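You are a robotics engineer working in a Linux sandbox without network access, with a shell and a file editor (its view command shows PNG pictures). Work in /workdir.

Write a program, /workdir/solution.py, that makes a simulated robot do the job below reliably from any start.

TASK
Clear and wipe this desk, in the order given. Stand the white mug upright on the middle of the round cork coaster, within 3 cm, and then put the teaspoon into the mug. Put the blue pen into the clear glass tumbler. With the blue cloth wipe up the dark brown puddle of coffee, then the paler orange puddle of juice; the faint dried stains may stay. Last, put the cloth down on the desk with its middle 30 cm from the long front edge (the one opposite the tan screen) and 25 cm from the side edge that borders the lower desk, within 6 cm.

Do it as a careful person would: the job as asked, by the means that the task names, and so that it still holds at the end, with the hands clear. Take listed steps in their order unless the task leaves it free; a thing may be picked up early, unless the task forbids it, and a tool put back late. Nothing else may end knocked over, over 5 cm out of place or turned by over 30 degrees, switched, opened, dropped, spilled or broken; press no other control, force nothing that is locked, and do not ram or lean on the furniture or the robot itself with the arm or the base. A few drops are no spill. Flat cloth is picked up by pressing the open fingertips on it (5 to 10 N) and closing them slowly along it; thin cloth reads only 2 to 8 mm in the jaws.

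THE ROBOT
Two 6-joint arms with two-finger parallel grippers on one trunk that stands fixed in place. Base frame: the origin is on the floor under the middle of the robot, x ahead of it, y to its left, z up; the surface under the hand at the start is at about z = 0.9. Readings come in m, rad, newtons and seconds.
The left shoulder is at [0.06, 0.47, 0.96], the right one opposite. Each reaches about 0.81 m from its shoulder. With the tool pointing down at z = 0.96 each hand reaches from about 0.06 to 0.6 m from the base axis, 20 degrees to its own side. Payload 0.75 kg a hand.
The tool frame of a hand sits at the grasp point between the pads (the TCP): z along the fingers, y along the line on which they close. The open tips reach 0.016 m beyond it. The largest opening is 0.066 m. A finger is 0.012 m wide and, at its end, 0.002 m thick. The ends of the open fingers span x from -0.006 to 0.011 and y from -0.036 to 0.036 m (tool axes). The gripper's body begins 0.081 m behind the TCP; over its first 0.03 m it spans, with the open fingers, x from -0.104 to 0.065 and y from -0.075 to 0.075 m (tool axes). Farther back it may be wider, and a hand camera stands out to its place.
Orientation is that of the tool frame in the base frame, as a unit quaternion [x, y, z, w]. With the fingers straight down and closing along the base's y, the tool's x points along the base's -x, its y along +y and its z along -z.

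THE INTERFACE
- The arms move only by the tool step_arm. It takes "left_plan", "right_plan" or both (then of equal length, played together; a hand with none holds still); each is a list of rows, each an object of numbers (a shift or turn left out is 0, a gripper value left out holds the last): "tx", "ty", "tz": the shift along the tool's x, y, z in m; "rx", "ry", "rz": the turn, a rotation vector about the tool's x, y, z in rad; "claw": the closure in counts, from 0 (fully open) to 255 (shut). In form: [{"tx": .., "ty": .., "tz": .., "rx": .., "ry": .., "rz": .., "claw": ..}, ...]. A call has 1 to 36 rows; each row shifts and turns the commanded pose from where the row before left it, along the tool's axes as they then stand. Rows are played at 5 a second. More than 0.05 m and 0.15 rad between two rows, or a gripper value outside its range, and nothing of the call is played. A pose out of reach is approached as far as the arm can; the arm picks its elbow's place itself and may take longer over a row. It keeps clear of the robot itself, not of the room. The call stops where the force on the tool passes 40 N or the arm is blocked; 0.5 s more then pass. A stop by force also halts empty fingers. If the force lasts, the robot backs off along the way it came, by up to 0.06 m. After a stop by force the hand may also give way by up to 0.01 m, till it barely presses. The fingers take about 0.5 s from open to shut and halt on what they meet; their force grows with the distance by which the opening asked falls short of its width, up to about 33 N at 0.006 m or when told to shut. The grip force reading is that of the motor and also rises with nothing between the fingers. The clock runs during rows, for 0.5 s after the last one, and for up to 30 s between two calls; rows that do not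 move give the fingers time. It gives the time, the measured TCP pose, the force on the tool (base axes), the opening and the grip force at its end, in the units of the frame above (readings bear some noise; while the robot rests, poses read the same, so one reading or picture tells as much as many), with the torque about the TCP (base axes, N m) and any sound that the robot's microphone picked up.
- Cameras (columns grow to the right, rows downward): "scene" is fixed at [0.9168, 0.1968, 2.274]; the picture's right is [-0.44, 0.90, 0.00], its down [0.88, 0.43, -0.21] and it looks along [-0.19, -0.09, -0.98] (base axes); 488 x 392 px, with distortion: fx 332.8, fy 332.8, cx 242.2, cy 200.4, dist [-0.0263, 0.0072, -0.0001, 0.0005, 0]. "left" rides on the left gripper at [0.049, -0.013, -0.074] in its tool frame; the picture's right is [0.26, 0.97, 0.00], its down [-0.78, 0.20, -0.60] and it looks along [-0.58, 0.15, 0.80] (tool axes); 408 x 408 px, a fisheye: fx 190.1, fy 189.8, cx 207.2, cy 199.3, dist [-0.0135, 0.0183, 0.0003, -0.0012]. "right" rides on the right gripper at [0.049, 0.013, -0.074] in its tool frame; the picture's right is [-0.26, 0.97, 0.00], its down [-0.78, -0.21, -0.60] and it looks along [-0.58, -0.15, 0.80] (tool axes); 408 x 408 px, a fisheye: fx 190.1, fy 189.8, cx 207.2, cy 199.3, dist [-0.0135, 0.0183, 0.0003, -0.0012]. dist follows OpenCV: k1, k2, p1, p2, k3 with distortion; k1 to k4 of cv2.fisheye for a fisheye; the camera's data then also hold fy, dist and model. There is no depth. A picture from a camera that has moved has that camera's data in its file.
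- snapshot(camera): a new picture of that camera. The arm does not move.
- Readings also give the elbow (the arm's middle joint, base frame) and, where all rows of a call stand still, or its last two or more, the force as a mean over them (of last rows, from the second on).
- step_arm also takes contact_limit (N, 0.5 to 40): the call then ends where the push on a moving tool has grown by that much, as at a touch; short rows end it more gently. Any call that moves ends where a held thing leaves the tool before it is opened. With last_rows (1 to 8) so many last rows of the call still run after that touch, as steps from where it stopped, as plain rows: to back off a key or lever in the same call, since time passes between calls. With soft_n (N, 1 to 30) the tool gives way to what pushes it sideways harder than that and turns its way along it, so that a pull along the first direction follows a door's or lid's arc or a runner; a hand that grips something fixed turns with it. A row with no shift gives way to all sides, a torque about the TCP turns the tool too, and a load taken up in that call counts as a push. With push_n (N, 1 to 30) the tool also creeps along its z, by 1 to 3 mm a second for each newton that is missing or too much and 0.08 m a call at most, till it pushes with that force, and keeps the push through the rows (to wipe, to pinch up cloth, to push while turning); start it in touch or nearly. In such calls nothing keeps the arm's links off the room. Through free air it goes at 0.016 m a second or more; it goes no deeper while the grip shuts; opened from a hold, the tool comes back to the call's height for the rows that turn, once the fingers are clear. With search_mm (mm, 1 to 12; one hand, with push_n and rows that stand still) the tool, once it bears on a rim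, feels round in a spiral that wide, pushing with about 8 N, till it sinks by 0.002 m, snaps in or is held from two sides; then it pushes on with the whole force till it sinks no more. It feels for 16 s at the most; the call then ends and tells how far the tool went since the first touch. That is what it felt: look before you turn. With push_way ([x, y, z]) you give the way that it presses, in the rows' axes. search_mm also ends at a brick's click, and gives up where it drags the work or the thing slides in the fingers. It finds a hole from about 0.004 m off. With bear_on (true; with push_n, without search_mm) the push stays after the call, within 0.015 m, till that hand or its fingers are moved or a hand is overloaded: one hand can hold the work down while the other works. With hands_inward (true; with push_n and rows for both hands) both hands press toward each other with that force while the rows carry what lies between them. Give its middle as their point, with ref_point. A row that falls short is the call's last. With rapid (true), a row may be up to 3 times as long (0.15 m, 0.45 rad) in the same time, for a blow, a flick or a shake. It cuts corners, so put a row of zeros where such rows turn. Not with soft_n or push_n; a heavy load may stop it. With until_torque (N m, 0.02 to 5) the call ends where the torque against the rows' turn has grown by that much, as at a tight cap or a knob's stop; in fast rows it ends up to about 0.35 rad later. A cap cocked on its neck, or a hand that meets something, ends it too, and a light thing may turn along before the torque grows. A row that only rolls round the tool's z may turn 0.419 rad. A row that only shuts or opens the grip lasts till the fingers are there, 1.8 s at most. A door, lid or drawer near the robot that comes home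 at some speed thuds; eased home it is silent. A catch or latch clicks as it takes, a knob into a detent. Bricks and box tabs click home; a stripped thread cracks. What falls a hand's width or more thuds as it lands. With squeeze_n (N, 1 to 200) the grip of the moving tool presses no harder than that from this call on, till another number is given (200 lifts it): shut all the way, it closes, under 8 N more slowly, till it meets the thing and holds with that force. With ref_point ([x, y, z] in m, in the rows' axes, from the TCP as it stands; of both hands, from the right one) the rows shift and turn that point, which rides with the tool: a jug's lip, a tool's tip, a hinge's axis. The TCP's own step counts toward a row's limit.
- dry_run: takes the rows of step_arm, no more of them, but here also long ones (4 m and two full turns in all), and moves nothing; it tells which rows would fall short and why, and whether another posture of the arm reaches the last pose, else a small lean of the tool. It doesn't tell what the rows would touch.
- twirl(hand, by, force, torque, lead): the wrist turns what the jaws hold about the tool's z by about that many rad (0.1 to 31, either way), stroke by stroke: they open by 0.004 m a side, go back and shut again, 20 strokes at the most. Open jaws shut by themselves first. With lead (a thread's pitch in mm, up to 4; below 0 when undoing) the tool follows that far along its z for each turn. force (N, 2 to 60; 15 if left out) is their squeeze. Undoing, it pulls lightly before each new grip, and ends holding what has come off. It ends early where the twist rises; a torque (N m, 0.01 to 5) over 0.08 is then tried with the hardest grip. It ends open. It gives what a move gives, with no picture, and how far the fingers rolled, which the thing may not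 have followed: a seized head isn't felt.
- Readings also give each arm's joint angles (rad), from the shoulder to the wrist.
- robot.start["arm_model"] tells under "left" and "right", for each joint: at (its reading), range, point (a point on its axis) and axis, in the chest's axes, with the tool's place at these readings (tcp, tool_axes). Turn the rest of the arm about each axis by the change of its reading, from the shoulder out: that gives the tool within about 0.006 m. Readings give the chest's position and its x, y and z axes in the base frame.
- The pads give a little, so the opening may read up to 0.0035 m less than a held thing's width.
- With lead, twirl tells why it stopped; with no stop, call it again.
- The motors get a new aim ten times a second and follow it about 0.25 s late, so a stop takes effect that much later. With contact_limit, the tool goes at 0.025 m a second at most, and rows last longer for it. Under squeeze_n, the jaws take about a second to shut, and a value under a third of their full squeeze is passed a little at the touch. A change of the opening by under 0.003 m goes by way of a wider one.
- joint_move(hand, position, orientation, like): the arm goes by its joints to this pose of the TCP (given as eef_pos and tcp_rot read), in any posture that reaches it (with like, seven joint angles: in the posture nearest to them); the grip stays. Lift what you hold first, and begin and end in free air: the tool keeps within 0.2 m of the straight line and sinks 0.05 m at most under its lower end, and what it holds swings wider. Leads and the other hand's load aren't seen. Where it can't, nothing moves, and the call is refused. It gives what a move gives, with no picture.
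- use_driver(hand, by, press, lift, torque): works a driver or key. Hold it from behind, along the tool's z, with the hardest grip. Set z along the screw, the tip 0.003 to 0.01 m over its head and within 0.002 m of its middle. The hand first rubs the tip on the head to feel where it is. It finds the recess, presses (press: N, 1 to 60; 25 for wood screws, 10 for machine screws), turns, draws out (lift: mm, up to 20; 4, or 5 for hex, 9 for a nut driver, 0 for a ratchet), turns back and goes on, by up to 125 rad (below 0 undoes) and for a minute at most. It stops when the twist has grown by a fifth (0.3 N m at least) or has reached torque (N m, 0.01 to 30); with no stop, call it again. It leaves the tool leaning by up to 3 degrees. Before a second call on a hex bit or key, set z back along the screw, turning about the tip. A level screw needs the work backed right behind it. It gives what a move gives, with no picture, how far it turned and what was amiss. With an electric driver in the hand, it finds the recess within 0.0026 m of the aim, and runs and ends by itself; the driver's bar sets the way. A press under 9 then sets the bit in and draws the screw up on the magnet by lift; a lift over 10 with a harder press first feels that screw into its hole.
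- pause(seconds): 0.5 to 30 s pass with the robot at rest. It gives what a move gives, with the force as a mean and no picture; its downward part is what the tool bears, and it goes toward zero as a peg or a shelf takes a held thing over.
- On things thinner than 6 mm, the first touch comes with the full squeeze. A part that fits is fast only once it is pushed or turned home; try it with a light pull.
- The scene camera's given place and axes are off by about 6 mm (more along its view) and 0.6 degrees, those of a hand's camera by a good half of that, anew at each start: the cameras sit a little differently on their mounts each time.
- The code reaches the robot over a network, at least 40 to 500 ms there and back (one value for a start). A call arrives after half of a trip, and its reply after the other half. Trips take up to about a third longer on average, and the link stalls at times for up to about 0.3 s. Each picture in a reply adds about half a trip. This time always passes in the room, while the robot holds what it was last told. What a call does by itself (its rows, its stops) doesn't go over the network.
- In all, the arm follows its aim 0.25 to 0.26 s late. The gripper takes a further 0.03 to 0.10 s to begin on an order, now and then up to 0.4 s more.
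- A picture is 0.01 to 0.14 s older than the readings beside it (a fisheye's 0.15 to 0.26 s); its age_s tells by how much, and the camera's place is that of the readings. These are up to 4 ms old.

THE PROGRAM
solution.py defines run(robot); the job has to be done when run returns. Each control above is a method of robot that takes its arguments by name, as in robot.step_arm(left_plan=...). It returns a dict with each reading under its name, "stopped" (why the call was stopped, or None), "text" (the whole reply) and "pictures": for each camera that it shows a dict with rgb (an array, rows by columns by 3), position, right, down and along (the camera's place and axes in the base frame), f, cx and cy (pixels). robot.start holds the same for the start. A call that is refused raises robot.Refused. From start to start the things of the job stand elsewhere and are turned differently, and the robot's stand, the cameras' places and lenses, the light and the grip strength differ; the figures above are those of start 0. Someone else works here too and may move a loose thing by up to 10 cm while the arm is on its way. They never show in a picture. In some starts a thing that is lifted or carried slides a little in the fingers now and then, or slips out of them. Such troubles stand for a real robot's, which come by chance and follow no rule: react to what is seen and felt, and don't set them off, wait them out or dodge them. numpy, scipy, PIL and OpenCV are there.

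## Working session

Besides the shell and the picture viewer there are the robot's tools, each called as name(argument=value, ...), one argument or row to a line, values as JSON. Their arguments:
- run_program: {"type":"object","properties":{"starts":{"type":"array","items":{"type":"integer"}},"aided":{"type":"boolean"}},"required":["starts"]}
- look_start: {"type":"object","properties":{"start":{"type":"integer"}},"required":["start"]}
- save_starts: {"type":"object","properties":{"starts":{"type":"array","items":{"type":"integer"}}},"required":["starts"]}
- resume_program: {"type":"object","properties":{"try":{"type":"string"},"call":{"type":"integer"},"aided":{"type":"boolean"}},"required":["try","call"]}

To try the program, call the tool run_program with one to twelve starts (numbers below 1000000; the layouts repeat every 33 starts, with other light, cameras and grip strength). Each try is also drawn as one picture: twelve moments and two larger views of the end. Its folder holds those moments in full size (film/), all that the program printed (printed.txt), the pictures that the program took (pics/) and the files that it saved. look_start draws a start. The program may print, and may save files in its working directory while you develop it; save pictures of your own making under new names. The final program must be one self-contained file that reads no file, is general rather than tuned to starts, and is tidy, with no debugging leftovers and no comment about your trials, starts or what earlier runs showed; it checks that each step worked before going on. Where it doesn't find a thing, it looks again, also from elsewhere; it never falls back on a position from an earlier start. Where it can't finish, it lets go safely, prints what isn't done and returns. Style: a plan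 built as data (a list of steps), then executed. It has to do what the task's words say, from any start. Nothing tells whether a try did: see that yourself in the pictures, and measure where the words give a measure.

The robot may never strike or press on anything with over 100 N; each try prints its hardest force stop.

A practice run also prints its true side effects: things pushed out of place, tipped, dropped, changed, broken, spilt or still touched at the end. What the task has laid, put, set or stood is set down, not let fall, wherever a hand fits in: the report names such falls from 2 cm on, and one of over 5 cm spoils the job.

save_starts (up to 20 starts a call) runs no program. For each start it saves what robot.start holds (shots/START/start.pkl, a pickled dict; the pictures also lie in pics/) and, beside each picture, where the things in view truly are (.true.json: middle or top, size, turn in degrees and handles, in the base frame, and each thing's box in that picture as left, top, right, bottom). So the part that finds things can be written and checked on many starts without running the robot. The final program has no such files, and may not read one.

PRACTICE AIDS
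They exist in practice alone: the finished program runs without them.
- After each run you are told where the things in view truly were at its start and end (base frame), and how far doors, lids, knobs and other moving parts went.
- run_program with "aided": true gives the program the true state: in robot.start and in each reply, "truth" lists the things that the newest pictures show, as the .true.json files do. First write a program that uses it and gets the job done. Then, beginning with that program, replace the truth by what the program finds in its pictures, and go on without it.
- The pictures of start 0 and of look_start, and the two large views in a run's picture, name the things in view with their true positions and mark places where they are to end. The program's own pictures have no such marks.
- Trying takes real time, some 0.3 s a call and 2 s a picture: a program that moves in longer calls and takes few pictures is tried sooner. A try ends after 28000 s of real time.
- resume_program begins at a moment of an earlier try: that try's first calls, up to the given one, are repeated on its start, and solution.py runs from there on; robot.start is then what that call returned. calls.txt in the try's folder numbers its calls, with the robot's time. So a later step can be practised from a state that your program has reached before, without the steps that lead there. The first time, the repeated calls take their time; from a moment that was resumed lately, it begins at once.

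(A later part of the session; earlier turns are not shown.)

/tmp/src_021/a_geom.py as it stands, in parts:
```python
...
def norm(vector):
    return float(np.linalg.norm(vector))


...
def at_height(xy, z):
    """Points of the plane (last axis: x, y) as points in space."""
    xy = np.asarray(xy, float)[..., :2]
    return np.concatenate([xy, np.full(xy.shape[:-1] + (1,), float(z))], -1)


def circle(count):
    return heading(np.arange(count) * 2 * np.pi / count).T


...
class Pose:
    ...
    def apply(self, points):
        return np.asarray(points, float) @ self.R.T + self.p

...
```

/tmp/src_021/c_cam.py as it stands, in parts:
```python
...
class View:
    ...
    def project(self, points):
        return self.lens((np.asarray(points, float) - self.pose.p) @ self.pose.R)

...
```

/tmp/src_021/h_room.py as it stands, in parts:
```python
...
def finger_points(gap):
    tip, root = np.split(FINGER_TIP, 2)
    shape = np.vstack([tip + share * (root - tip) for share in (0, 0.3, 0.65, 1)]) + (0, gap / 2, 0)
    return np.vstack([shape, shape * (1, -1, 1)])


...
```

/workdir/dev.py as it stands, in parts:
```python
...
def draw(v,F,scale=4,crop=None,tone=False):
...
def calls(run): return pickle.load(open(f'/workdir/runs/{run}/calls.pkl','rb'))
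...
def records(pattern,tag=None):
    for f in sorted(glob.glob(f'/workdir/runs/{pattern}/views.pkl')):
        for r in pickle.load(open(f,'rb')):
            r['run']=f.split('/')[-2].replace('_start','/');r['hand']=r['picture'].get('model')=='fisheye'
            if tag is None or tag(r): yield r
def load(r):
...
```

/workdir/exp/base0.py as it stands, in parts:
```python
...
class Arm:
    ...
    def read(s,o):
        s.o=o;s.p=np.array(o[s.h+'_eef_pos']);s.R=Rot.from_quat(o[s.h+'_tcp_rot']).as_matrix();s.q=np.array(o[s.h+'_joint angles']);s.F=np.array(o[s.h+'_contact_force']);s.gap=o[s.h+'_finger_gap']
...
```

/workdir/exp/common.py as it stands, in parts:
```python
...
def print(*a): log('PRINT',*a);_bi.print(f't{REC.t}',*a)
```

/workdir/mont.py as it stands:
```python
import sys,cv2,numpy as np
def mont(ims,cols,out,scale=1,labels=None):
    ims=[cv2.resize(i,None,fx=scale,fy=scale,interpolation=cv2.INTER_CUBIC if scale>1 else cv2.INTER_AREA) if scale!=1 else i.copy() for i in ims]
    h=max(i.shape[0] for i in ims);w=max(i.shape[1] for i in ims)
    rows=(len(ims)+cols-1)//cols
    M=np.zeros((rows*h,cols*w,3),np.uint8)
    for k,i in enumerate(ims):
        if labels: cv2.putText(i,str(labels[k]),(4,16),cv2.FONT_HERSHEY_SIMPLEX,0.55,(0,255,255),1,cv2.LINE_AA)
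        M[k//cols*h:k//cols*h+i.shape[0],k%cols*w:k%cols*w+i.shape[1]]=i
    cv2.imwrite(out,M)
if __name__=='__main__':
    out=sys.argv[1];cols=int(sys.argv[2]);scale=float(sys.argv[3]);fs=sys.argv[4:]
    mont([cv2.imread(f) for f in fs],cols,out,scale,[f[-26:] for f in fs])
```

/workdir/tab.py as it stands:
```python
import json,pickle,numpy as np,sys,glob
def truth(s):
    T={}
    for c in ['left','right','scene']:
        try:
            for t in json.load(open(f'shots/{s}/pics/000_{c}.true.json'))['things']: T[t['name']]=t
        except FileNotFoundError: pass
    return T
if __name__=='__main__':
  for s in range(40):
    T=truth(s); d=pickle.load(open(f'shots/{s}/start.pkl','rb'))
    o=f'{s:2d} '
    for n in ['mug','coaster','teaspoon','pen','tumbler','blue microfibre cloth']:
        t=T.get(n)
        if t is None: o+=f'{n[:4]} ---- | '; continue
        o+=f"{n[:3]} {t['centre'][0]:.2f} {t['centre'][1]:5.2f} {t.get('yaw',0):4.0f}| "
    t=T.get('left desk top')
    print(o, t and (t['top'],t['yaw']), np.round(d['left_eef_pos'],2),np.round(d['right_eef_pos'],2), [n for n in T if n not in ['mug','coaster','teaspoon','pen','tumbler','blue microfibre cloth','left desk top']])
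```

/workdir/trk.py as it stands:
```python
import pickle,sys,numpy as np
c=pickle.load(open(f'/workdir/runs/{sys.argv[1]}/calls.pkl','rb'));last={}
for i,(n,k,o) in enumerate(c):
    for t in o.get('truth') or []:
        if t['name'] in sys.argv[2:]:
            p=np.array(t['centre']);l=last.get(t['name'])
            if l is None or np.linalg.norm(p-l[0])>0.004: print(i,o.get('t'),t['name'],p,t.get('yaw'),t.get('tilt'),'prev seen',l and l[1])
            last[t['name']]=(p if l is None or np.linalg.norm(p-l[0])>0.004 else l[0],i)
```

```bash
cd /workdir && python - <<'E'
import pickle,numpy as np,glob
c=pickle.load(open('runs/022_start133/calls.pkl','rb'))
for i in range(138,146):
    n,k,o=c[i];print(i,n,o.get('t'),o.get('left_eef_pos'),[(t['centre'],t['yaw'],t['tilt']) for t in o.get('truth') or [] if t['name']=='pen'],o.get('text','')[:0], [w for w in o.get('text','').split('\n') if 'sound' in w or 'heard' in w])
# pen jumps while not held and hand well above
for f in sorted(glob.glob('runs/01[89]*/calls.pkl')+glob.glob('runs/02*/calls.pkl')):
    c=pickle.load(open(f,'rb'));last=None;low=9
    for i,(n,k,o) in enumerate(c):
        for t in o.get('truth') or []:
            if t['name']=='pen':
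                p=np.array(t['centre'])
                if last is not None and np.linalg.norm(p-last[0])>0.02 and p[2]<0.91 and last[0][2]<0.91 and low>0.92: print(f[5:-10],i,(p-last[0]).round(3),last[1],t['yaw'],last[2],t['tilt'],round(low,3))
                last=(p,t['yaw'],t['tilt']);low=9
        if 'left_eef_pos' in o: low=min(low,o['left_eef_pos'][2],o['right_eef_pos'][2])
E
```

```text
138 step_arm 270.9 [0.6494, 0.0982, 0.9891] [([0.649, 0.065, 0.905], 76.0, 0)]  []
139 snapshot None None [([0.649, 0.065, 0.905], 76.0, 0)]  []
140 snapshot None None [([0.649, 0.065, 0.905], 76.0, 0)]  []
141 snapshot None None [([0.649, 0.065, 0.905], 76.0, 0)]  []
142 step_arm 275.0 [0.6668, 0.0879, 0.9379] [([0.721, 0.077, 0.904], 73.0, 54)]  []
143 step_arm 276.7 [0.6655, 0.0895, 0.9232] [([0.721, 0.077, 0.904], 73.0, 54)]  []
144 step_arm 278.1 [0.6672, 0.0911, 0.9215] [([0.721, 0.077, 0.904], 73.0, 54)]  []
145 joint_move 279.1 [0.6659, 0.09, 0.9203] [([0.721, 0.077, 0.904], 73.0, 54)]  []
018_start53 128 [ 0.063 -0.025  0.   ] -52.0 -51.0 72 72 9
019_start40 98 [-0.059  0.021  0.   ] -136.0 -134.0 17 0 0.921
019_start54 121 [-0.031 -0.047  0.   ] -43.0 -37.0 0 0 9
019_start63 99 [-0.025  0.024  0.001] 41.0 39.0 0 91 0.921
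019_start64 94 [ 0.031 -0.058  0.   ] -144.0 -139.0 0 13 9
019_start64 96 [ 0.016 -0.023  0.   ] -139.0 -135.0 156 179 9
021_start100 160 [-0.068  0.039  0.   ] 77.0 79.0 27 1 0.92
022_start133 142 [ 0.072  0.012 -0.001] 76.0 73.0 0 54 9
022_start139 144 [ 0.009 -0.069  0.   ] -151.0 -95.0 179 18 0.921
022_start139 160 [-0.082 -0.005 -0.001] -95.0 -95.0 24 2 0.92
022_start142 115 [ 0.007 -0.081  0.   ] -107.0 -108.0 0 0 9
022_start145 140 [-0.053 -0.056  0.   ] 110.0 118.0 0 162 9
```

```bash
cd /workdir && python - <<'E'
exec(open('/workdir/dev.py').read())
ims=[]
for run,tag in (('022_start133','reach_for'),('022_start157','reach_for'),('022_start139','reach_for')):
    R=[r for r in records(run) if r['hand'] and r['name']=='pen' and 'reach_for' in r['tag']];r=R[0]
    v,D,F=load(r);side,hp,hR,gp,gR=r['grip']
    im=draw(v,{'pen':F['pen']},2)
    for u in v.project(Pose(gp,gR).apply(finger_points(0.0)[:8])): cv2.circle(im,tuple((u*2).astype(int)),2,(255,255,0),1)
    S=[s for s in records(run) if not s['hand'] and s['call']<=r['call']][-1];v2,_,F2=load(S)
    ims.append(np.vstack([im[130:560,190:620],draw(v2,F2,5,(at_height(F['pen'].xy,0.93),43))]))
cv2.imwrite('/tmp/a.png',np.hstack(ims))
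E
```

```text
(no output)
```

View /tmp/a.png

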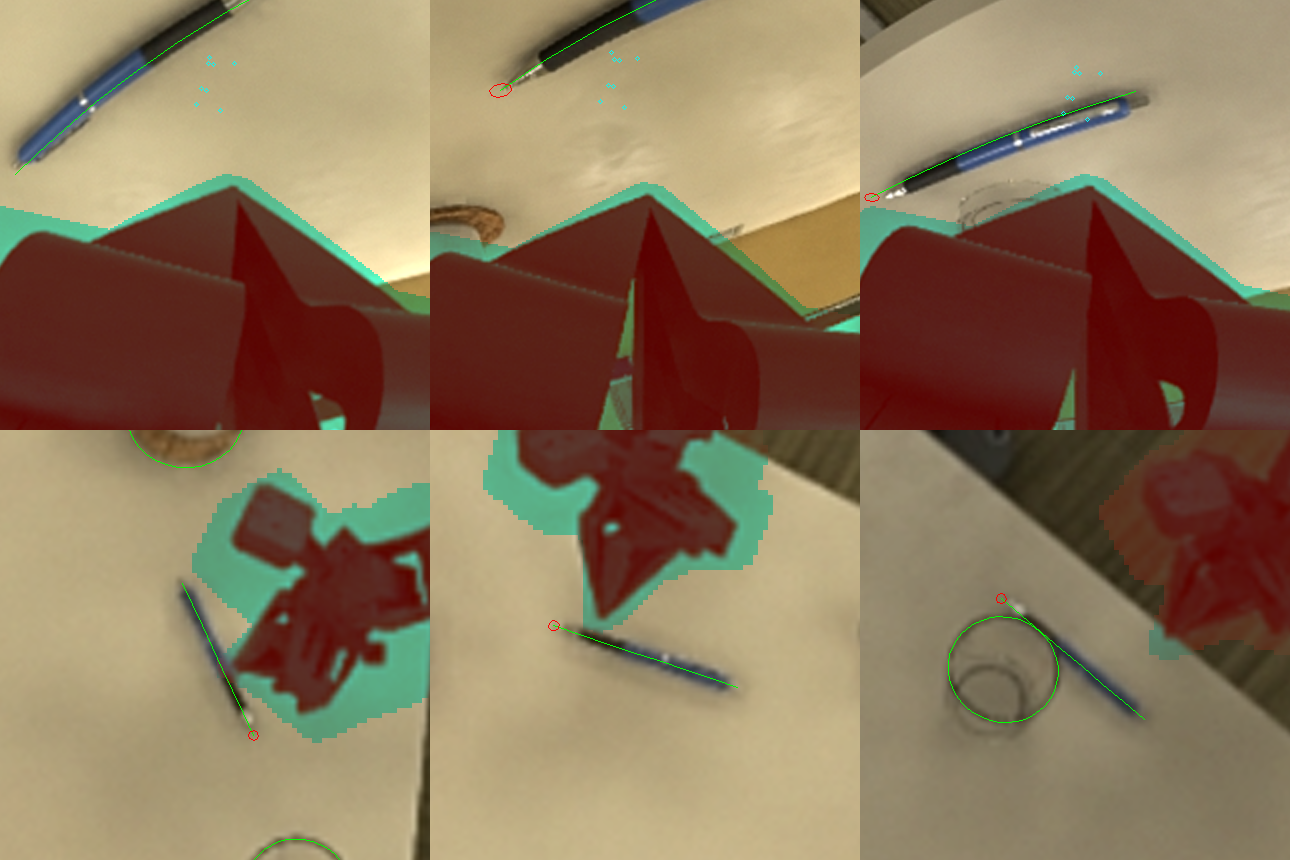

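```bash
cd /workdir && python - <<'E'
import pickle,numpy as np,glob
S=np.array([[0.06,0.47],[0.06,-0.47]])
for f in sorted(glob.glob('runs/01[4-9]*/calls.pkl')+glob.glob('runs/02*/calls.pkl')):
    c=pickle.load(open(f,'rb'));last={};low={}
    for i,(n,k,o) in enumerate(c):
        for t in o.get('truth') or []:
            nm=t['name']
            if nm in('pen','teaspoon','mug','tumbler','coaster'):
                p=np.array(t['centre']);l=last.get(nm)
                if l is not None and np.linalg.norm(p-l[0])>0.025 and abs(p[2]-l[0][2])<0.003 and p[2]<0.955 and not low.get(nm):
                    a=np.radians(t['yaw']);e=[p[:2]+s*0.07*np.array([np.cos(a),np.sin(a)]) for s in(-1,1)]
                    d=lambda q:np.linalg.norm(S-q[:2],axis=1).min().round(3)
                    print(f[5:-10],nm,(p-l[0])[:2].round(3),'d',d(l[0]),'->',d(p),'end',min(map(d,e)),'r',np.linalg.norm(p[:2]).round(2),'dyaw',t['yaw']-l[1])
                last[nm]=(p,t['yaw']);low[nm]=False
        if 'left_eef_pos' in o:
            for nm,l in last.items():
                for h in('left','right'):
                    q=np.array(o[h+'_eef_pos'])
                    if np.linalg.norm((q-l[0])[:2])<0.12 and q[2]<l[0][2]+(0.022 if l[0][2]<0.92 else 0.06): low[nm]=True
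E
```

```text
015_start33 mug [-0.071 -0.017] d 0.488 -> 0.431 end 0.421 r 0.33 dyaw -3.0
015_start42 teaspoon [0.069 0.039] d 0.267 -> 0.34 end 0.303 r 0.66 dyaw -1.0
015_start43 teaspoon [ 0.045 -0.007] d 0.576 -> 0.599 end 0.558 r 0.45 dyaw 4.0
015_start43 teaspoon [ 0.026 -0.004] d 0.603 -> 0.618 end 0.582 r 0.48 dyaw 0.0
016_start34 mug [ 0.059 -0.018] d 0.557 -> 0.593 end 0.566 r 0.56 dyaw 1.0
016_start34 coaster [ 0.056 -0.022] d 0.591 -> 0.625 end 0.558 r 0.61 dyaw -5.0
016_start34 coaster [ 0.039 -0.028] d 0.634 -> 0.654 end 0.588 r 0.66 dyaw -3.0
016_start34 mug [-0.214  0.075] d 0.629 -> 0.513 end 0.504 r 0.4 dyaw -14.0
016_start34 coaster [-0.197  0.081] d 0.654 -> 0.542 end 0.477 r 0.45 dyaw 15.0
016_start48 teaspoon [-0.037 -0.04 ] d 0.59 -> 0.593 end 0.565 r 0.45 dyaw 0.0
016_start50 teaspoon [-0.092 -0.006] d 0.651 -> 0.594 end 0.555 r 0.43 dyaw 0.0
018_start44 teaspoon [-0.026 -0.068] d 0.577 -> 0.594 end 0.549 r 0.44 dyaw -356.0
018_start47 mug [0.04  0.055] d 0.607 -> 0.673 end 0.642 r 0.57 dyaw 1.0
018_start50 mug [-0.064 -0.066] d 0.545 -> 0.453 end 0.452 r 0.35 dyaw 2.0
018_start53 pen [ 0.063 -0.025] d 0.614 -> 0.677 end 0.608 r 0.56 dyaw 1.0
018_start64 mug [-0.057 -0.007] d 0.489 -> 0.448 end 0.446 r 0.34 dyaw 3.0
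019_start44 mug [ 0.057 -0.044] d 0.551 -> 0.564 end 0.553 r 0.52 dyaw -5.0
019_start44 coaster [ 0.052 -0.045] d 0.561 -> 0.578 end 0.508 r 0.57 dyaw -4.0
019_start54 pen [-0.031 -0.047] d 0.648 -> 0.647 end 0.577 r 0.6 dyaw 6.0
019_start63 tumbler [-0.072 -0.057] d 0.728 -> 0.647 end 0.592 r 0.55 dyaw -13.0
019_start64 pen [ 0.031 -0.058] d 0.682 -> 0.739 end 0.725 r 0.67 dyaw 5.0
019_start64 pen [ 0.016 -0.023] d 0.753 -> 0.779 end 0.732 r 0.7 dyaw 4.0
019_start65 tumbler [ 0.049 -0.039] d 0.579 -> 0.642 end 0.642 r 0.61 dyaw -5.0
020_start106 teaspoon [-0.033 -0.016] d 0.591 -> 0.556 end 0.552 r 0.48 dyaw -7.0
020_start67 teaspoon [ 0.009 -0.073] d 0.627 -> 0.581 end 0.511 r 0.5 dyaw 6.0
020_start72 mug [-0.004 -0.053] d 0.511 -> 0.466 end 0.466 r 0.37 dyaw -2.0
020_start72 mug [-0.003 -0.027] d 0.466 -> 0.444 end 0.445 r 0.37 dyaw 0.0
020_start77 teaspoon [ 0.022 -0.017] d 0.577 -> 0.605 end 0.56 r 0.49 dyaw -357.0
021_start100 mug [-0.045 -0.042] d 0.5 -> 0.439 end 0.434 r 0.35 dyaw -2.0
021_start87 teaspoon [ 0.065 -0.013] d 0.588 -> 0.647 end 0.581 r 0.58 dyaw 2.0
022_start133 pen [0.072 0.012] d 0.715 -> 0.769 end 0.755 r 0.73 dyaw -3.0
022_start142 pen [ 0.007 -0.081] d 0.566 -> 0.625 end 0.597 r 0.51 dyaw -1.0
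022_start145 pen [-0.053 -0.056] d 0.601 -> 0.603 end 0.535 r 0.46 dyaw 8.0
```

```bash
cd /workdir && python trk.py 022_start139 pen tumbler | cut -c1-70; sed -n 101,137p runs/022_start139/log.txt | cut -c1-175; for r in $(ls -d runs/*_start{7,40,73,106}); do grep -HE "PLAN.* (pen|tumbler)" $r/log.txt 2>/dev/null| cut -c6-150; done | tail -12
```

```text
0 0.0 pen [0.616 0.113 0.905] -136.0 0 prev seen None
0 0.0 tumbler [0.646 0.045 0.946] -63.0 0 prev seen None
110 227.5 pen [0.637 0.085 0.905] -151.0 179 prev seen 109
120 259.4 tumbler [0.641 0.043 0.946] -55.0 1 prev seen 119
121 261.0 tumbler [0.649 0.035 0.953] -69.0 7 prev seen 120
122 269.4 tumbler [ 0.626 -0.039  1.014] 83.0 60 prev seen 121
123 277.3 tumbler [0.669 0.025 0.956] -77.0 44 prev seen 122
124 278.8 tumbler [0.673 0.022 0.956] -78.0 44 prev seen 123
127 284.6 tumbler [0.685 0.018 0.957] -83.0 37 prev seen 126
128 286.9 tumbler [ 0.716 -0.013  0.946] -75.0 0 prev seen 127
144 319.1 pen [0.646 0.016 0.905] -95.0 18 prev seen 143
160 354.9 pen [0.564 0.011 0.905] -95.0 2 prev seen 159
177 389.7 pen [0.561 0.027 0.965] -82.0 38 prev seen 176
178 392.3 pen [ 0.538 -0.024  0.938] -59.0 38 prev seen 177
179 394.2 pen [ 0.54  -0.029  0.916] -59.0 38 prev seen 178
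180 396.2 pen [ 0.54  -0.03   0.906] -60.0 38 prev seen 179
PLANNED pen nudge left cost 8.17 tilt 39 [ 0.42  0.7   1.12  0.41  0.73 -1.21] -> [ 0.48  0.92  0.71  0.3   0.89 -1.05]
  #100 t212.8 w525 put_into/reach_for/travel left p [0.608 0.176 1.051] err [-2  0  1] F [-18.7   8.4  -5. ] gap 0.0
   GLANCE hand ['tumbler'] {'tumbler': (array([-1,  3]), 0.4, 0.0)} true [4 1]
  #102 t215.3 w532 put_into/reach_for/travel left p [0.614 0.173 0.979] err [-1 -1 -4] F [ 3.2 -1.3  6.3] gap 0.0
   GLANCE hand ['tumbler'] {} true [4 1]
   GLANCE scene ['tumbler'] {'tumbler': (array([0, 0]), 0.75, 0.0)} true [4 1]
   GLANCE hand ['pen'] {'pen': (array([ 4, -6]), np.float32(0.74), -2.43)} true [6 3]
  #106 t220.4 w547 put_into/lower/glide left p [0.626 0.158 0.934] err [ 0 -1  2] F [-15.9   7.6   0.2] gap 0.0
  #107 t222.4 w551 put_into/lower/touch/glide left p [0.625 0.159 0.918] err [-2 -1 -2] F [ 3.3 -1.3  5.9] gap 0.0
  #108 t223.6 w553 put_into/lower/touch/glide left p [0.625 0.159 0.917] err [-1 -1  0] F [ 4.4 -0.6  7. ] gap 0.0
  #109 t224.8 w555 put_into/lower/touch/glide left p [0.626 0.158 0.918] err [-1 -1  4] F [-0.7  0.9  8.6] gap 0.0
  #110 t227.5 w560 put_into/slide left p [0.656 0.115 0.916] err [3 3 3] F [-25.3  13.   -0.9] gap 0.0
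  #111 t229.6 w566 put_into/let_go left grip (0.0, 4) p [0.655 0.114 0.917] gap 0.0
  #112 t231.6 w572 put_into/let_go/withdraw/reach_first left p [0.655 0.116 0.952] err [ 0  2 -4] F [-24.1  13.1  -4. ] gap 0.0
  #113 t234.0 w576 put_into/let_go/withdraw/reach_first left p [0.645 0.131 1.006] err [2 2 0] F [ 30.5 -15.8   5.9] gap 0.0
  #114 t238.4 w585 put_into/survey/park/travel left p [0.221 0.402 1.226] err [-1  0  1] F [ 7.2 -2.2  8.7] gap 0.0
MAP  mug [-7  1](0.30) coaster [-2  3](1.21) spoon -- pen [1 5](0.44) tumbler [-5  0](0.76) cloth [-7  3](1.00) coffee @[0.187 0.109] juice @[0.06  0.059]
PLAN tumbler insert left cost 4.10 tilt 56 [0.65 0.81 0.86 0.22 0.51 2.87] -> [ 1.11  0.73  0.94 -0.57  0.8  -2.33] cpu 0.1
  #116 t252.4 w624 put_into/shift_tumbler/reach_for/travel left p [0.601 0.032 1.042] err [0 0 2] F [-18.1  14.3  -2.3] gap 0.0519
   GLANCE hand ['tumbler'] {'tumbler': (array([ 5, -2]), 0.71, 0.0)} true [5 0]
  #118 t255.7 w635 put_into/shift_tumbler/take_by_rim/glide left p [0.62  0.014 0.989] err [1 0 5] F [-17.8  13.5   3.2] gap 0.0519
  #119 t256.9 w637 put_into/shift_tumbler/take_by_rim/glide left p [0.619 0.014 0.99 ] err [0 0 6] F [-17.6  13.8   1.9] gap 0.0524
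  #120 t259.4 w643 put_into/shift_tumbler/take_by_rim/take left grip (0.0, 4) p [0.62  0.014 0.989] gap 0.0106
PRINT While trying to put the pen into the tumbler: the left arm cannot reach that far
  #121 t261.0 w648 come_to_rest/recover/withdraw/reach_first left p [0.618 0.016 1.   ] err [-2  1 -5] F [ -0.4   0.4 -10.6] gap 0.0049
       held tumbler off [  0   0 -11] {'centre': [0.649, 0.035, 0.953], 'yaw': -69.0, 'tilt': 7, 'foot_top_z': [0.902, 1.004]}
  #123 t277.3 w697 come_to_rest/recover/set_down/carry/travel left p [0.614 0.016 0.993] err [-2 -2  0] F [-12.6  11.5  -0.3] gap 0.004
       held tumbler off [ 33 -19   0] {'centre': [0.669, 0.025, 0.956], 'yaw': -77.0, 'tilt': 44, 'foot_top_z': [0.885, 1.027]}
  #124 t278.8 w702 come_to_rest/recover/set_down/lower/glide left p [0.617 0.012 0.991] err [-1 -4 -3] F [ 16.5 -15.8   9.3] gap 0.004
       held tumbler off [ 33 -18   1] {'centre': [0.673, 0.022, 0.956], 'yaw': -78.0, 'tilt': 44, 'foot_top_z': [0.885, 1.027]}
  #125 t280.8 w708 come_to_rest/recover/set_down/lower/touch/glide left p [0.617 0.013 0.992] err [-2 -3  9] F [ 0.7 -0.5 -5.4] gap 0.004
       held tumbler off [ 34 -18   2] {'centre': [0.673, 0.023, 0.956], 'yaw': -79.0, 'tilt': 45, 'foot_top_z': [0.885, 1.027]}
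  #127 t284.6 w717 come_to_rest/recover/set_down/let_go left grip (0.052, 4) p [0.616 0.013 0.982] gap 0.0516
  #128 t286.9 w724 come_to_rest/recover/set_down/let_go/withdraw/reach_first left p [0.598 0.025 1.026] err [  0   0 -16] F [ 1.5 -0.5 -7.7] gap 0.0516
  #129 t289.0 w727 come_to_rest/recover/set_down/let_go/withdraw/reach_first left p [0.581 0.037 1.076] err [ 1  1 -1] F [ 2.5 -1.8 -7.6] gap 0.0516
  #130 t295.8 w740 come_to_rest/survey/park/travel left p [0.22  0.403 1.228] err [-2  2  3] F [ 5.8 -5.1 10. ] gap 0.0516
MAP  mug [-7  1](0.30) coaster [-3  3](1.24) spoon -- pen [-10   0](0.74) tumbler [-6  1](0.79) cloth [-7  3](1.00) coffee @[0.187 0.109] juice @[0.06  0.059]
015_start40/log.txt:PLAN pen left cost 4.38 tilt 40 [ 0.81  0.83  0.9  -0.63  1.03  1.04] -> [ 0.74  0.65  1.22  0.26  0.59 -0.5 ]
015_start40/log.txt:PLAN pen left cost 4.45 tilt 30 [ 0.66  0.84  0.81 -0.14  0.98  0.25] -> [ 0.74  0.73  1.01  0.18  0.89 -0.39]
015_start40/log.txt:PLAN pen left cost 5.47 tilt 42 [ 0.54  0.76  1.04  0.37  0.67 -0.51] -> [ 0.71  0.64  1.27  0.46  0.58 -0.63]
015_start40/log.txt:PLAN pen left cost 1.24 tilt 38 [ 0.75  0.68  1.16  0.21  0.66 -0.33] -> [0.59 0.71 0.96 0.71 0.53 2.32]
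016_start73/log.txt:PLAN pen nudge left cost 7.87 tilt 32 [ 0.62  0.81  0.88  0.14  0.91 -1.25] -> [ 0.56  0.66  1.14  0.21  0.8  -1.36] cpu 5.5
016_start73/log.txt:PLAN pen insert left cost 1.97 tilt 25 [ 0.72  0.83  0.81 -0.38  1.27 -2.08] -> [ 0.63  0.67  1.04 -0.    0.3   0.  ] cpu 0.3
019_start40/log.txt:PLANNED pen nudge left cost 7.83 tilt 40 [ 0.58  0.74  1.06  0.02  0.64 -0.91] -> [ 0.62  0.52  1.45 -0.03  0.46 -0.84]
020_start106/log.txt:PLANNED pen relay left cost 4.33 tilt 48 [ 0.89  0.98  0.67 -0.83  1.28  1.41] -> [ 0.71  0.62  1.36  0.63  0.43 -0.81]
020_start106/log.txt:PLANNED pen insert left cost 0.93 tilt 25 [0.77 0.83 0.82 0.09 1.07 2.92] -> [ 0.63  0.67  1.04 -0.    0.3   0.  ]
```

```bash
cd /workdir && wc -l src/*.py && cat src/k_skills.py
```

```text
   114 src/a_geom.py
    45 src/b_kin.py
   207 src/c_cam.py
    86 src/d_desk.py
   422 src/e_find.py
   200 src/f_arm.py
   156 src/g_calib.py
    79 src/h_room.py
   300 src/i_grips.py
    89 src/i_grips2.py
   202 src/j_cell.py
   382 src/k_skills.py
    67 src/l_plan.py
  2349 total
# ---------------------------------------------------------------------------------------------
# Handling things
# ---------------------------------------------------------------------------------------------
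HELD_GAPS = {"mug": (0.002, 0.02), "tumbler": (0.0004, 0.02), "spoon": (0.001, 0.02), "pen": (0.004, 0.02),
             "cloth": (0.002, 0.05)}


def hover(name, grip):
    """The tool's pose from which it comes down on a thing."""
    return grip.grasp.moved(CLOTH_LIFT * UP) if name == "cloth" else backed_off(grip.grasp)


def lifted(name, grip):
    return raised(grip.side, grip.rest, grip.lift) if name in CUPS else hover(name, grip)


def doubt(cell, name):
    """A thing does not show from close by: have the desk looked at afresh, unless that has been
    done for this reason in the present step and has shown it at the same place again."""
    known, doubted = cell.things[name], cell.doubted.get(name)
    if not (doubted and same_place(name, doubted, known)):
        cell.doubted[name] = known
        raise Setback(f"the {name} does not show where it was")


def mind_cups(cell, cups):
    """See that these cups, which the hand has to pass, still stand where they were."""
    for name in cups:
        known, seen = cell.things[name], cell.glance(name)
        if seen is not known and (seen or cell.scene_view().at(cup_points(known))[1].all()):
            doubt(cell, name)


def reach_for(cell, name, plan, planned=None):
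    """Plan a grip, bring the hand over the thing and see that it is still there. Near a cup the
    hand first stops high enough to clear it."""
    for _ in range(3):
        grip, planned = planned or plan(), None
        if grip is None:
            raise Setback(f"no way to take the {name} was found")
        cell.grip, over = grip, hover(name, grip)
        cell.park(*(arm for arm in cell.arms.values() if arm is not cell.arm))
        cups = [cup for cup in CUPS if cup != name and cup in cell.things and norm(cell.things[cup].xy - over.p[:2]) < 0.25]
        high = raised(grip.side, over, max(DESK_Z + LOOSE_HEIGHT - over.p[2], 0.0))
        stops = [high] if cups and cell.arm.pose.p[2] > high.p[2] + 0.02 and \
            np.isfinite(strain(cell.room(), grip.side, [high, over], grip.gap)) else []
        for stop in (*stops, over):
            cell.travel(cell.arm, joints_for(grip.side, stop), grip.gap)
            mind_cups(cell, cups)
        known, seen = cell.things[name], cell.glance(name)
        if seen is known:
            return grip
        if not (seen and in_line(name, seen, known)):
            break
        cell.things[name] = seen
    doubt(cell, name)
    return grip


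def take(cell, name, steps=4):
    """Shut the jaws on a thing and lift it."""
    cell.arm.grip(0.0, steps)
    cell.bear(name)
    if holds(cell):
        del cell.things[name]
        cell.arm.glide(lifted(name, cell.grip), 0.05)
    check_hold(cell)


def take_by_rim(cell, name):
    arm, grip = cell.arm, cell.grip
    arm.glide(grip.grasp, 0.06)
    if 0.003 < norm(arm.pose.p - grip.grasp.p) < 0.012:
        arm.glide(grip.grasp, 0.03)
    if arm.pose.p[2] > grip.grasp.p[2] + 0.011:
        raise Setback(f"the fingers did not get over the {name}'s rim")
    take(cell, name)


def holds(cell):
    least, most = HELD_GAPS[cell.load]
    return least < cell.arm.gap < most


def check_hold(cell):
    if not holds(cell):
        raise Setback(f"the {cell.load} is not in the hand")
    if cell.load == "mug":
        steady_mug(cell)
    elif cell.load == "spoon" and held_upright(cell):
        tool, grip, view = cell.arm.pose, cell.grip, cell.scene_view()
        view.hide(cup_points(cell.cups["mug"]), 1)
        view.hide(grip.origin.apply(STICK_LOAD), 4)
        grip.held = tool.inverse() @ held_spoon(cell.scene, view, tool, tool @ grip.held)


def held_upright(cell):
    return cell.load in STICKS and abs((cell.arm.pose @ cell.grip.held).R[2, 0]) > 0.7


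def steady_mug(cell):
    """See how the mug hangs in the fingers. While its foot is too low, bring it level and up again."""
    arm, grip = cell.arm, cell.grip
    for _ in range(4):
        seen = held_mug(cell.hand_view(arm), arm.pose, arm.pose @ grip.held)
        if seen is not None:
            grip.held = arm.pose.inverse() @ seen
        low = DESK_Z + grip.lift - arm.pose.apply(cell.load_points())[:, 2].min()
        if low < 0.006:
            break
        level = upright(replace(cell.carried(), base=DESK_Z + grip.lift)) @ grip.held.inverse()
        arm.reach_first(level, raised(grip.side, arm.pose, low))


def carry(cell, end):
    """Take the load to this pose of the tool: a mug or a cloth over the desk, no higher than it takes."""
    arm, room, load, start = cell.arm, cell.room(), cell.load_points(), cell.arm.pose
    across = at_height(leftward(unit((end.p - start.p)[:2])), 0)
    middle = start.moved((end.p - start.p) / 2, turn_of(end.R @ start.R.T) / 2)
    detours = sorted(product((0, 0.012, 0.03, 0.1, 0.14), (0, 0.03, -0.03, 0.06, -0.06, 0.1, -0.1)),
                     key=lambda detour: 6 * detour[0] + abs(detour[1]))
    for rise, aside in detours if cell.load not in STICKS else ():
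        corners = start, start.moved(rise * UP), middle.moved(rise * UP + aside * across), end.moved(rise * UP), end
        legs = [arm.line(a, b) for a, b in zip(corners, corners[1:])]
        if all(leg is not None for leg in legs) and (not aside or cell.desk.inset(corners[2].p[:2]) > 0.07):
            clear = [room.clearance(arm.side, q, arm.gap, load, touching=True) for q in np.vstack(legs)]
            if min(clear) > min(0.018, clear[0], clear[-1]) - 0.003:
                arm.follow(np.vstack(legs), 0.1, rest=1)
                break
    else:
        cell.travel(arm, joints_for(arm.side, end), speed=0.15)
    check_hold(cell)


def short_of(cell, over, distance):
    """A pose so far short of the goal, which may show from there beside the load; else the goal itself."""
    way = at_height(cell.arm.pose.p - over.p, 0)
    short = over.moved(min(distance, norm(way)) * unit(way)) if cell.load == "mug" else backed_off(over, distance, 0.0)
    return short if np.isfinite(strain(cell.room(), cell.grip.side, [short], cell.arm.gap, cell.load_points())) else over


def bring_to(cell, name, plan):
    """Carry the load over the thing of that name, in short stages at the end and with a look after
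    each, and again if it shows elsewhere. Gives the tool's poses over it and down at it."""
    def delivery():
        cost, poses = plan(cell.room(), cell.grip, cell.things[name])
        if not np.isfinite(cost):
            raise Setback(f"the {cell.load}, as it is held, cannot be brought to the {name}")
        return poses

    for _ in range(4):
        known, seen = cell.things[name], None
        for distance in (0.1, 0.065, 0.033, 0.0) if cell.load == "mug" else (0.12, 0.06, 0.0):
            carry(cell, short_of(cell, delivery()[0], distance))
            seen = cell.glance(name) or seen
            if seen and seen is not known:
                break
        if seen is None:
            doubt(cell, name)
        if seen is None or seen is known:
            return delivery()
        cell.things[name] = seen
        if cell.load == "mug" and abs(norm(seen.xy - cell.carried().xy) - MUG_RADIUS - COASTER_RADIUS) < 0.01:
            cell.grip.lift += 0.005
            steady_mug(cell)
    raise Setback(f"the {name} does not stay in its place")


def lower(cell, down, way=-UP, ease=True):
    """Bring the hand down till it or its load meets something."""
    cell.arm.glide(down.moved(-0.012 * way), 0.05)
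    if (down.p - cell.arm.pose.p) @ way > 0.03:
        raise Setback("something is in the way of the hand")
    return cell.arm.touch(down, way, ease)


def slide(cell, poses, speed):
    """Go through these poses, pressing on the desk as the hand does at the first."""
    arm = cell.arm
    pressed = (forward(arm.side, arm.aim).p[2] - poses[0].p[2]) * UP
    legs = [arm.line(a.moved(pressed), b.moved(pressed)) for a, b in zip(poses, poses[1:])]
    if any(leg is None for leg in legs):
        raise Setback(f"the {arm.side} arm cannot reach that far")
    arm.follow(np.vstack(legs), speed, free=False)


def let_go(cell, gap, back, up):
    """Open the jaws and draw the hand back and up."""
    arm = cell.arm
    arm.grip(gap, 4)
    if cell.load in (*CUPS, *STICKS) and cell.load not in cell.in_cups:
        cell.things[cell.load] = cell.carried()
    cell.bear(None)
    arm.withdraw(up * UP - back * arm.pose.R[:, 2], -0.05 * arm.pose.R[:, 2], up * UP)
    arm.withdraw(0.03 * (UP - arm.pose.R[:, 2]), -0.04 * arm.pose.R[:, 2])


def set_down(cell, over, down):
    carry(cell, over)
    lower(cell, down)
    let_go(cell, cell.grip.gap, 0.03, 0.04)


def recover(cell):
    """Come to rest after a setback: put back what is held, open the hand and draw it clear."""
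    if cell.grip is None:
        return
    arm = cell.arm
    if norm(arm.pose.p - cell.grip.grasp.p) < 0.04:
        cell.misses.append(cell.grip.grasp)
    if cell.load and holds(cell):
        lowest = arm.pose.apply(cell.load_points())[:, 2].min()
        rise = DESK_Z + (MUG_HEIGHT + 0.03 if held_upright(cell) else 0.018) - lowest
        if rise > 0.005:
            arm.withdraw(rise * UP)
        set_down(cell, lifted(cell.load, cell.grip), cell.grip.rest)
    elif cell.load or arm.pose.p[2] < DESK_Z + LOOSE_HEIGHT:
        let_go(cell, max(arm.gap, cell.grip.gap), 0.03, 0.04)


# ---------------------------------------------------------------------------------------------
# The steps of the job, and how each is checked. A check gives None where it cannot tell.
# ---------------------------------------------------------------------------------------------
def stand_mug(cell):
    reach_for(cell, "mug", lambda: plan_mug(cell.room("mug"), cell.things["mug"], cell.things["coaster"]))
    take_by_rim(cell, "mug")
    over, down = bring_to(cell, "coaster", stand_on)
    if not lower(cell, down, unit(down.p - over.p)):
        raise Setback("the mug did not come to stand")
    let_go(cell, RIM_GAP, 0.03, 0.04)
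    cell.survey()


def mug_stands(cell):
    """Both the mug's axis and its middle, handle included, have to be near the coaster's middle."""
    if {"mug", "coaster"} <= set(cell.things):
        axis = cell.things["mug"].xy - cell.things["coaster"].xy
        off = max(norm(axis), norm(axis + 0.019 * heading(cell.things["mug"].angle)) - 0.004)
        if not 0.023 < off < 0.03:
            return off <= 0.023
    return None


def put_into(name, cup, cell):
    """Put a stick into its cup, or else do what has to come first: stand the tumbler aside where
    it bars the way, bring the stick to lie where it is easy to take, put the tumbler back."""
    def plan(*without):
        room, then = cell.room(name, *without), cell.things | {"tumbler": cell.vacated or cell.things["tumbler"]}
        return plan_stick(room, Room(cell.desk, then, (name,), cell.misses) if cell.vacated or without else room, then[name],
                          then[cup], name == "pen", free_spots(cell.desk, cell.things, name, cell.vacated))

    def hopeless(grip):
        return grip is None or grip.cost > HOPELESS

    if cell.vacated and norm(cell.things["tumbler"].xy - cell.vacated.xy) < 0.025:
        cell.vacated = None
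    grip = plan()
    if not cell.vacated and hopeless(grip) and not hopeless(plan("tumbler")):
        if places := places_aside(cell.desk, cell.things, name):
            return shift_tumbler(cell, places)
    if grip is None and name == "spoon":
        grip = plan("pen")
    if not (cell.vacated and (grip is None or grip.purpose == "insert")):
        grip = reach_for(cell, name, plan, grip)
    if cell.vacated and (grip is None or grip.purpose == "insert"):
        return shift_tumbler(cell, [(0.0, cell.vacated.xy)])
    lower(cell, grip.grasp, ease=grip.purpose != "nudge")
    if grip.purpose == "nudge":
        slide(cell, (grip.grasp, *grip.delivery), 0.04)
        let_go(cell, 0.0, 0.0, 0.04)
    elif grip.purpose == "relay":
        take(cell, name)
        set_down(cell, *grip.delivery)
    else:
        take(cell, name)
        return insert(cell, name, cup)
    cell.survey()


def shift_tumbler(cell, places):
    grip = reach_for(cell, "tumbler", lambda: plan_shift(cell.room("tumbler"), cell.things["tumbler"], places))
    cell.vacated = cell.vacated or cell.things["tumbler"]
    take_by_rim(cell, "tumbler")
    set_down(cell, *grip.delivery)
    cell.survey()


def insert(cell, name, cup):
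    """Stand the held stick in the cup. Whether it was let go or has slipped, see where it is then."""
    before = cell.scene
    try:
        over, down = bring_to(cell, cup, insert_into)
        lower(cell, down, unit(down.p - over.p))
    except Setback as trouble:
        if holds(cell):
            raise
        print(f"On the way to the {cup}: {trouble}")
    delivered = holds(cell)
    cell.in_cups[name], cell.things[cup].filled = cup, True
    let_go(cell, 0.03, 0.05, 0.02)
    cell.survey()
    astray = find_things(cell.scene, cell.desk, [name], cell.cups | cell.things).get(name)
    shows_inside = change_at(before, cell.scene, cell.cups[cup]) > 6e-5
    if not (shows_inside and not (astray and astray.score > 0.55) or delivered and not astray):
        del cell.in_cups[name]
        cell.cups[cup].filled = False
        cell.note(cell.scene)


def stands_in(name, cell):
    return name in cell.in_cups


def hold_cloth(cell):
    """Pinch the cloth up across its middle, unless it is in the hand."""
    if cell.load != "cloth":
        grip = reach_for(cell, "cloth", lambda: plan_cloth(cell.room("cloth"), cell.things, cell.desk.cloth_place))
        if not lower(cell, grip.grasp, ease=False):
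            raise Setback("the fingers did not meet the cloth")
        take(cell, "cloth", 10)
    return cell.arm


def wipe(name, cell):
    arm = hold_cloth(cell)
    cost, poses = scrub_over(cell.room(), cell.grip, cell.things, name)
    if not np.isfinite(cost):
        raise Setback(f"no way to wipe the {name} was found")
    carry(cell, poses[0])
    if not lower(cell, poses[1], ease=False):
        raise Setback("the cloth did not meet the desk")
    slide(cell, poses[1:], 0.06)
    aside = poses[0].moved(0.05 * unit(poses[1].p - poses[2].p) + 0.03 * UP)
    arm.glide(poses[-1].moved(CLOTH_LIFT * UP), 0.1)
    check_hold(cell)
    for lookout in (aside, lifted("cloth", cell.grip), cell.grip.delivery[0]):
        if np.isfinite(strain(cell.room(), arm.side, [lookout], arm.gap, cell.load_points())):
            carry(cell, lookout)
        if (dry := is_dry(cell.puddles[name], [cell.scene_view(), cell.hand_view(arm)])) is not None:
            break
    if dry is not False:
        cell.wiped.add(name)
        del cell.things[name]


def is_dry(puddle, views):
    """Whether no wet patch is left at or around a puddle's place; None if that place is hidden."""
    grid = Grid.around(puddle.xy, 0.06, 0.002)
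    shown, wet = np.zeros((2, *grid.xy.shape[:2]), bool)
    for view in views:
        tone, seen = view.top(grid)
        seen &= ~morph(tone[..., 1] < -0.15, cv2.MORPH_DILATE, 2) & (grid.distance(puddle.xy) < 0.06)
        shown |= seen
        wet |= seen & (blur(tone[..., 1], 1.5) > 0.1) & (tone[..., 0] > -1.3)
    if wet.sum() * grid.cell ** 2 > 2e-4:
        return False
    return True if shown[grid.distance(puddle.xy) < 0.035].mean() > 0.8 else None


def is_wiped(name, cell):
    return name in cell.wiped


def lay_cloth(cell):
    arm = hold_cloth(cell)
    cost, poses = lay_at(cell.room(), cell.grip, cell.things, cell.desk.cloth_place)
    if not np.isfinite(cost):
        raise Setback("no way to lay the cloth down was found")
    carry(cell, poses[0])
    arm.glide(poses[1].moved(0.006 * UP), 0.06)
    let_go(cell, CLOTH_RELEASE_GAP, 0.05, 0.015)
    cell.survey()
    cell.wiped -= {name for name, puddle in cell.puddles.items() if is_dry(puddle, [cell.scene]) is False}
    cell.note(cell.scene)


def cloth_lies(cell):
    if cell.load == "cloth" or len(cell.wiped) < len(PUDDLES):
        return False
    return norm(cell.things["cloth"].xy - cell.desk.cloth_place) < 0.045 if "cloth" in cell.things else None
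```

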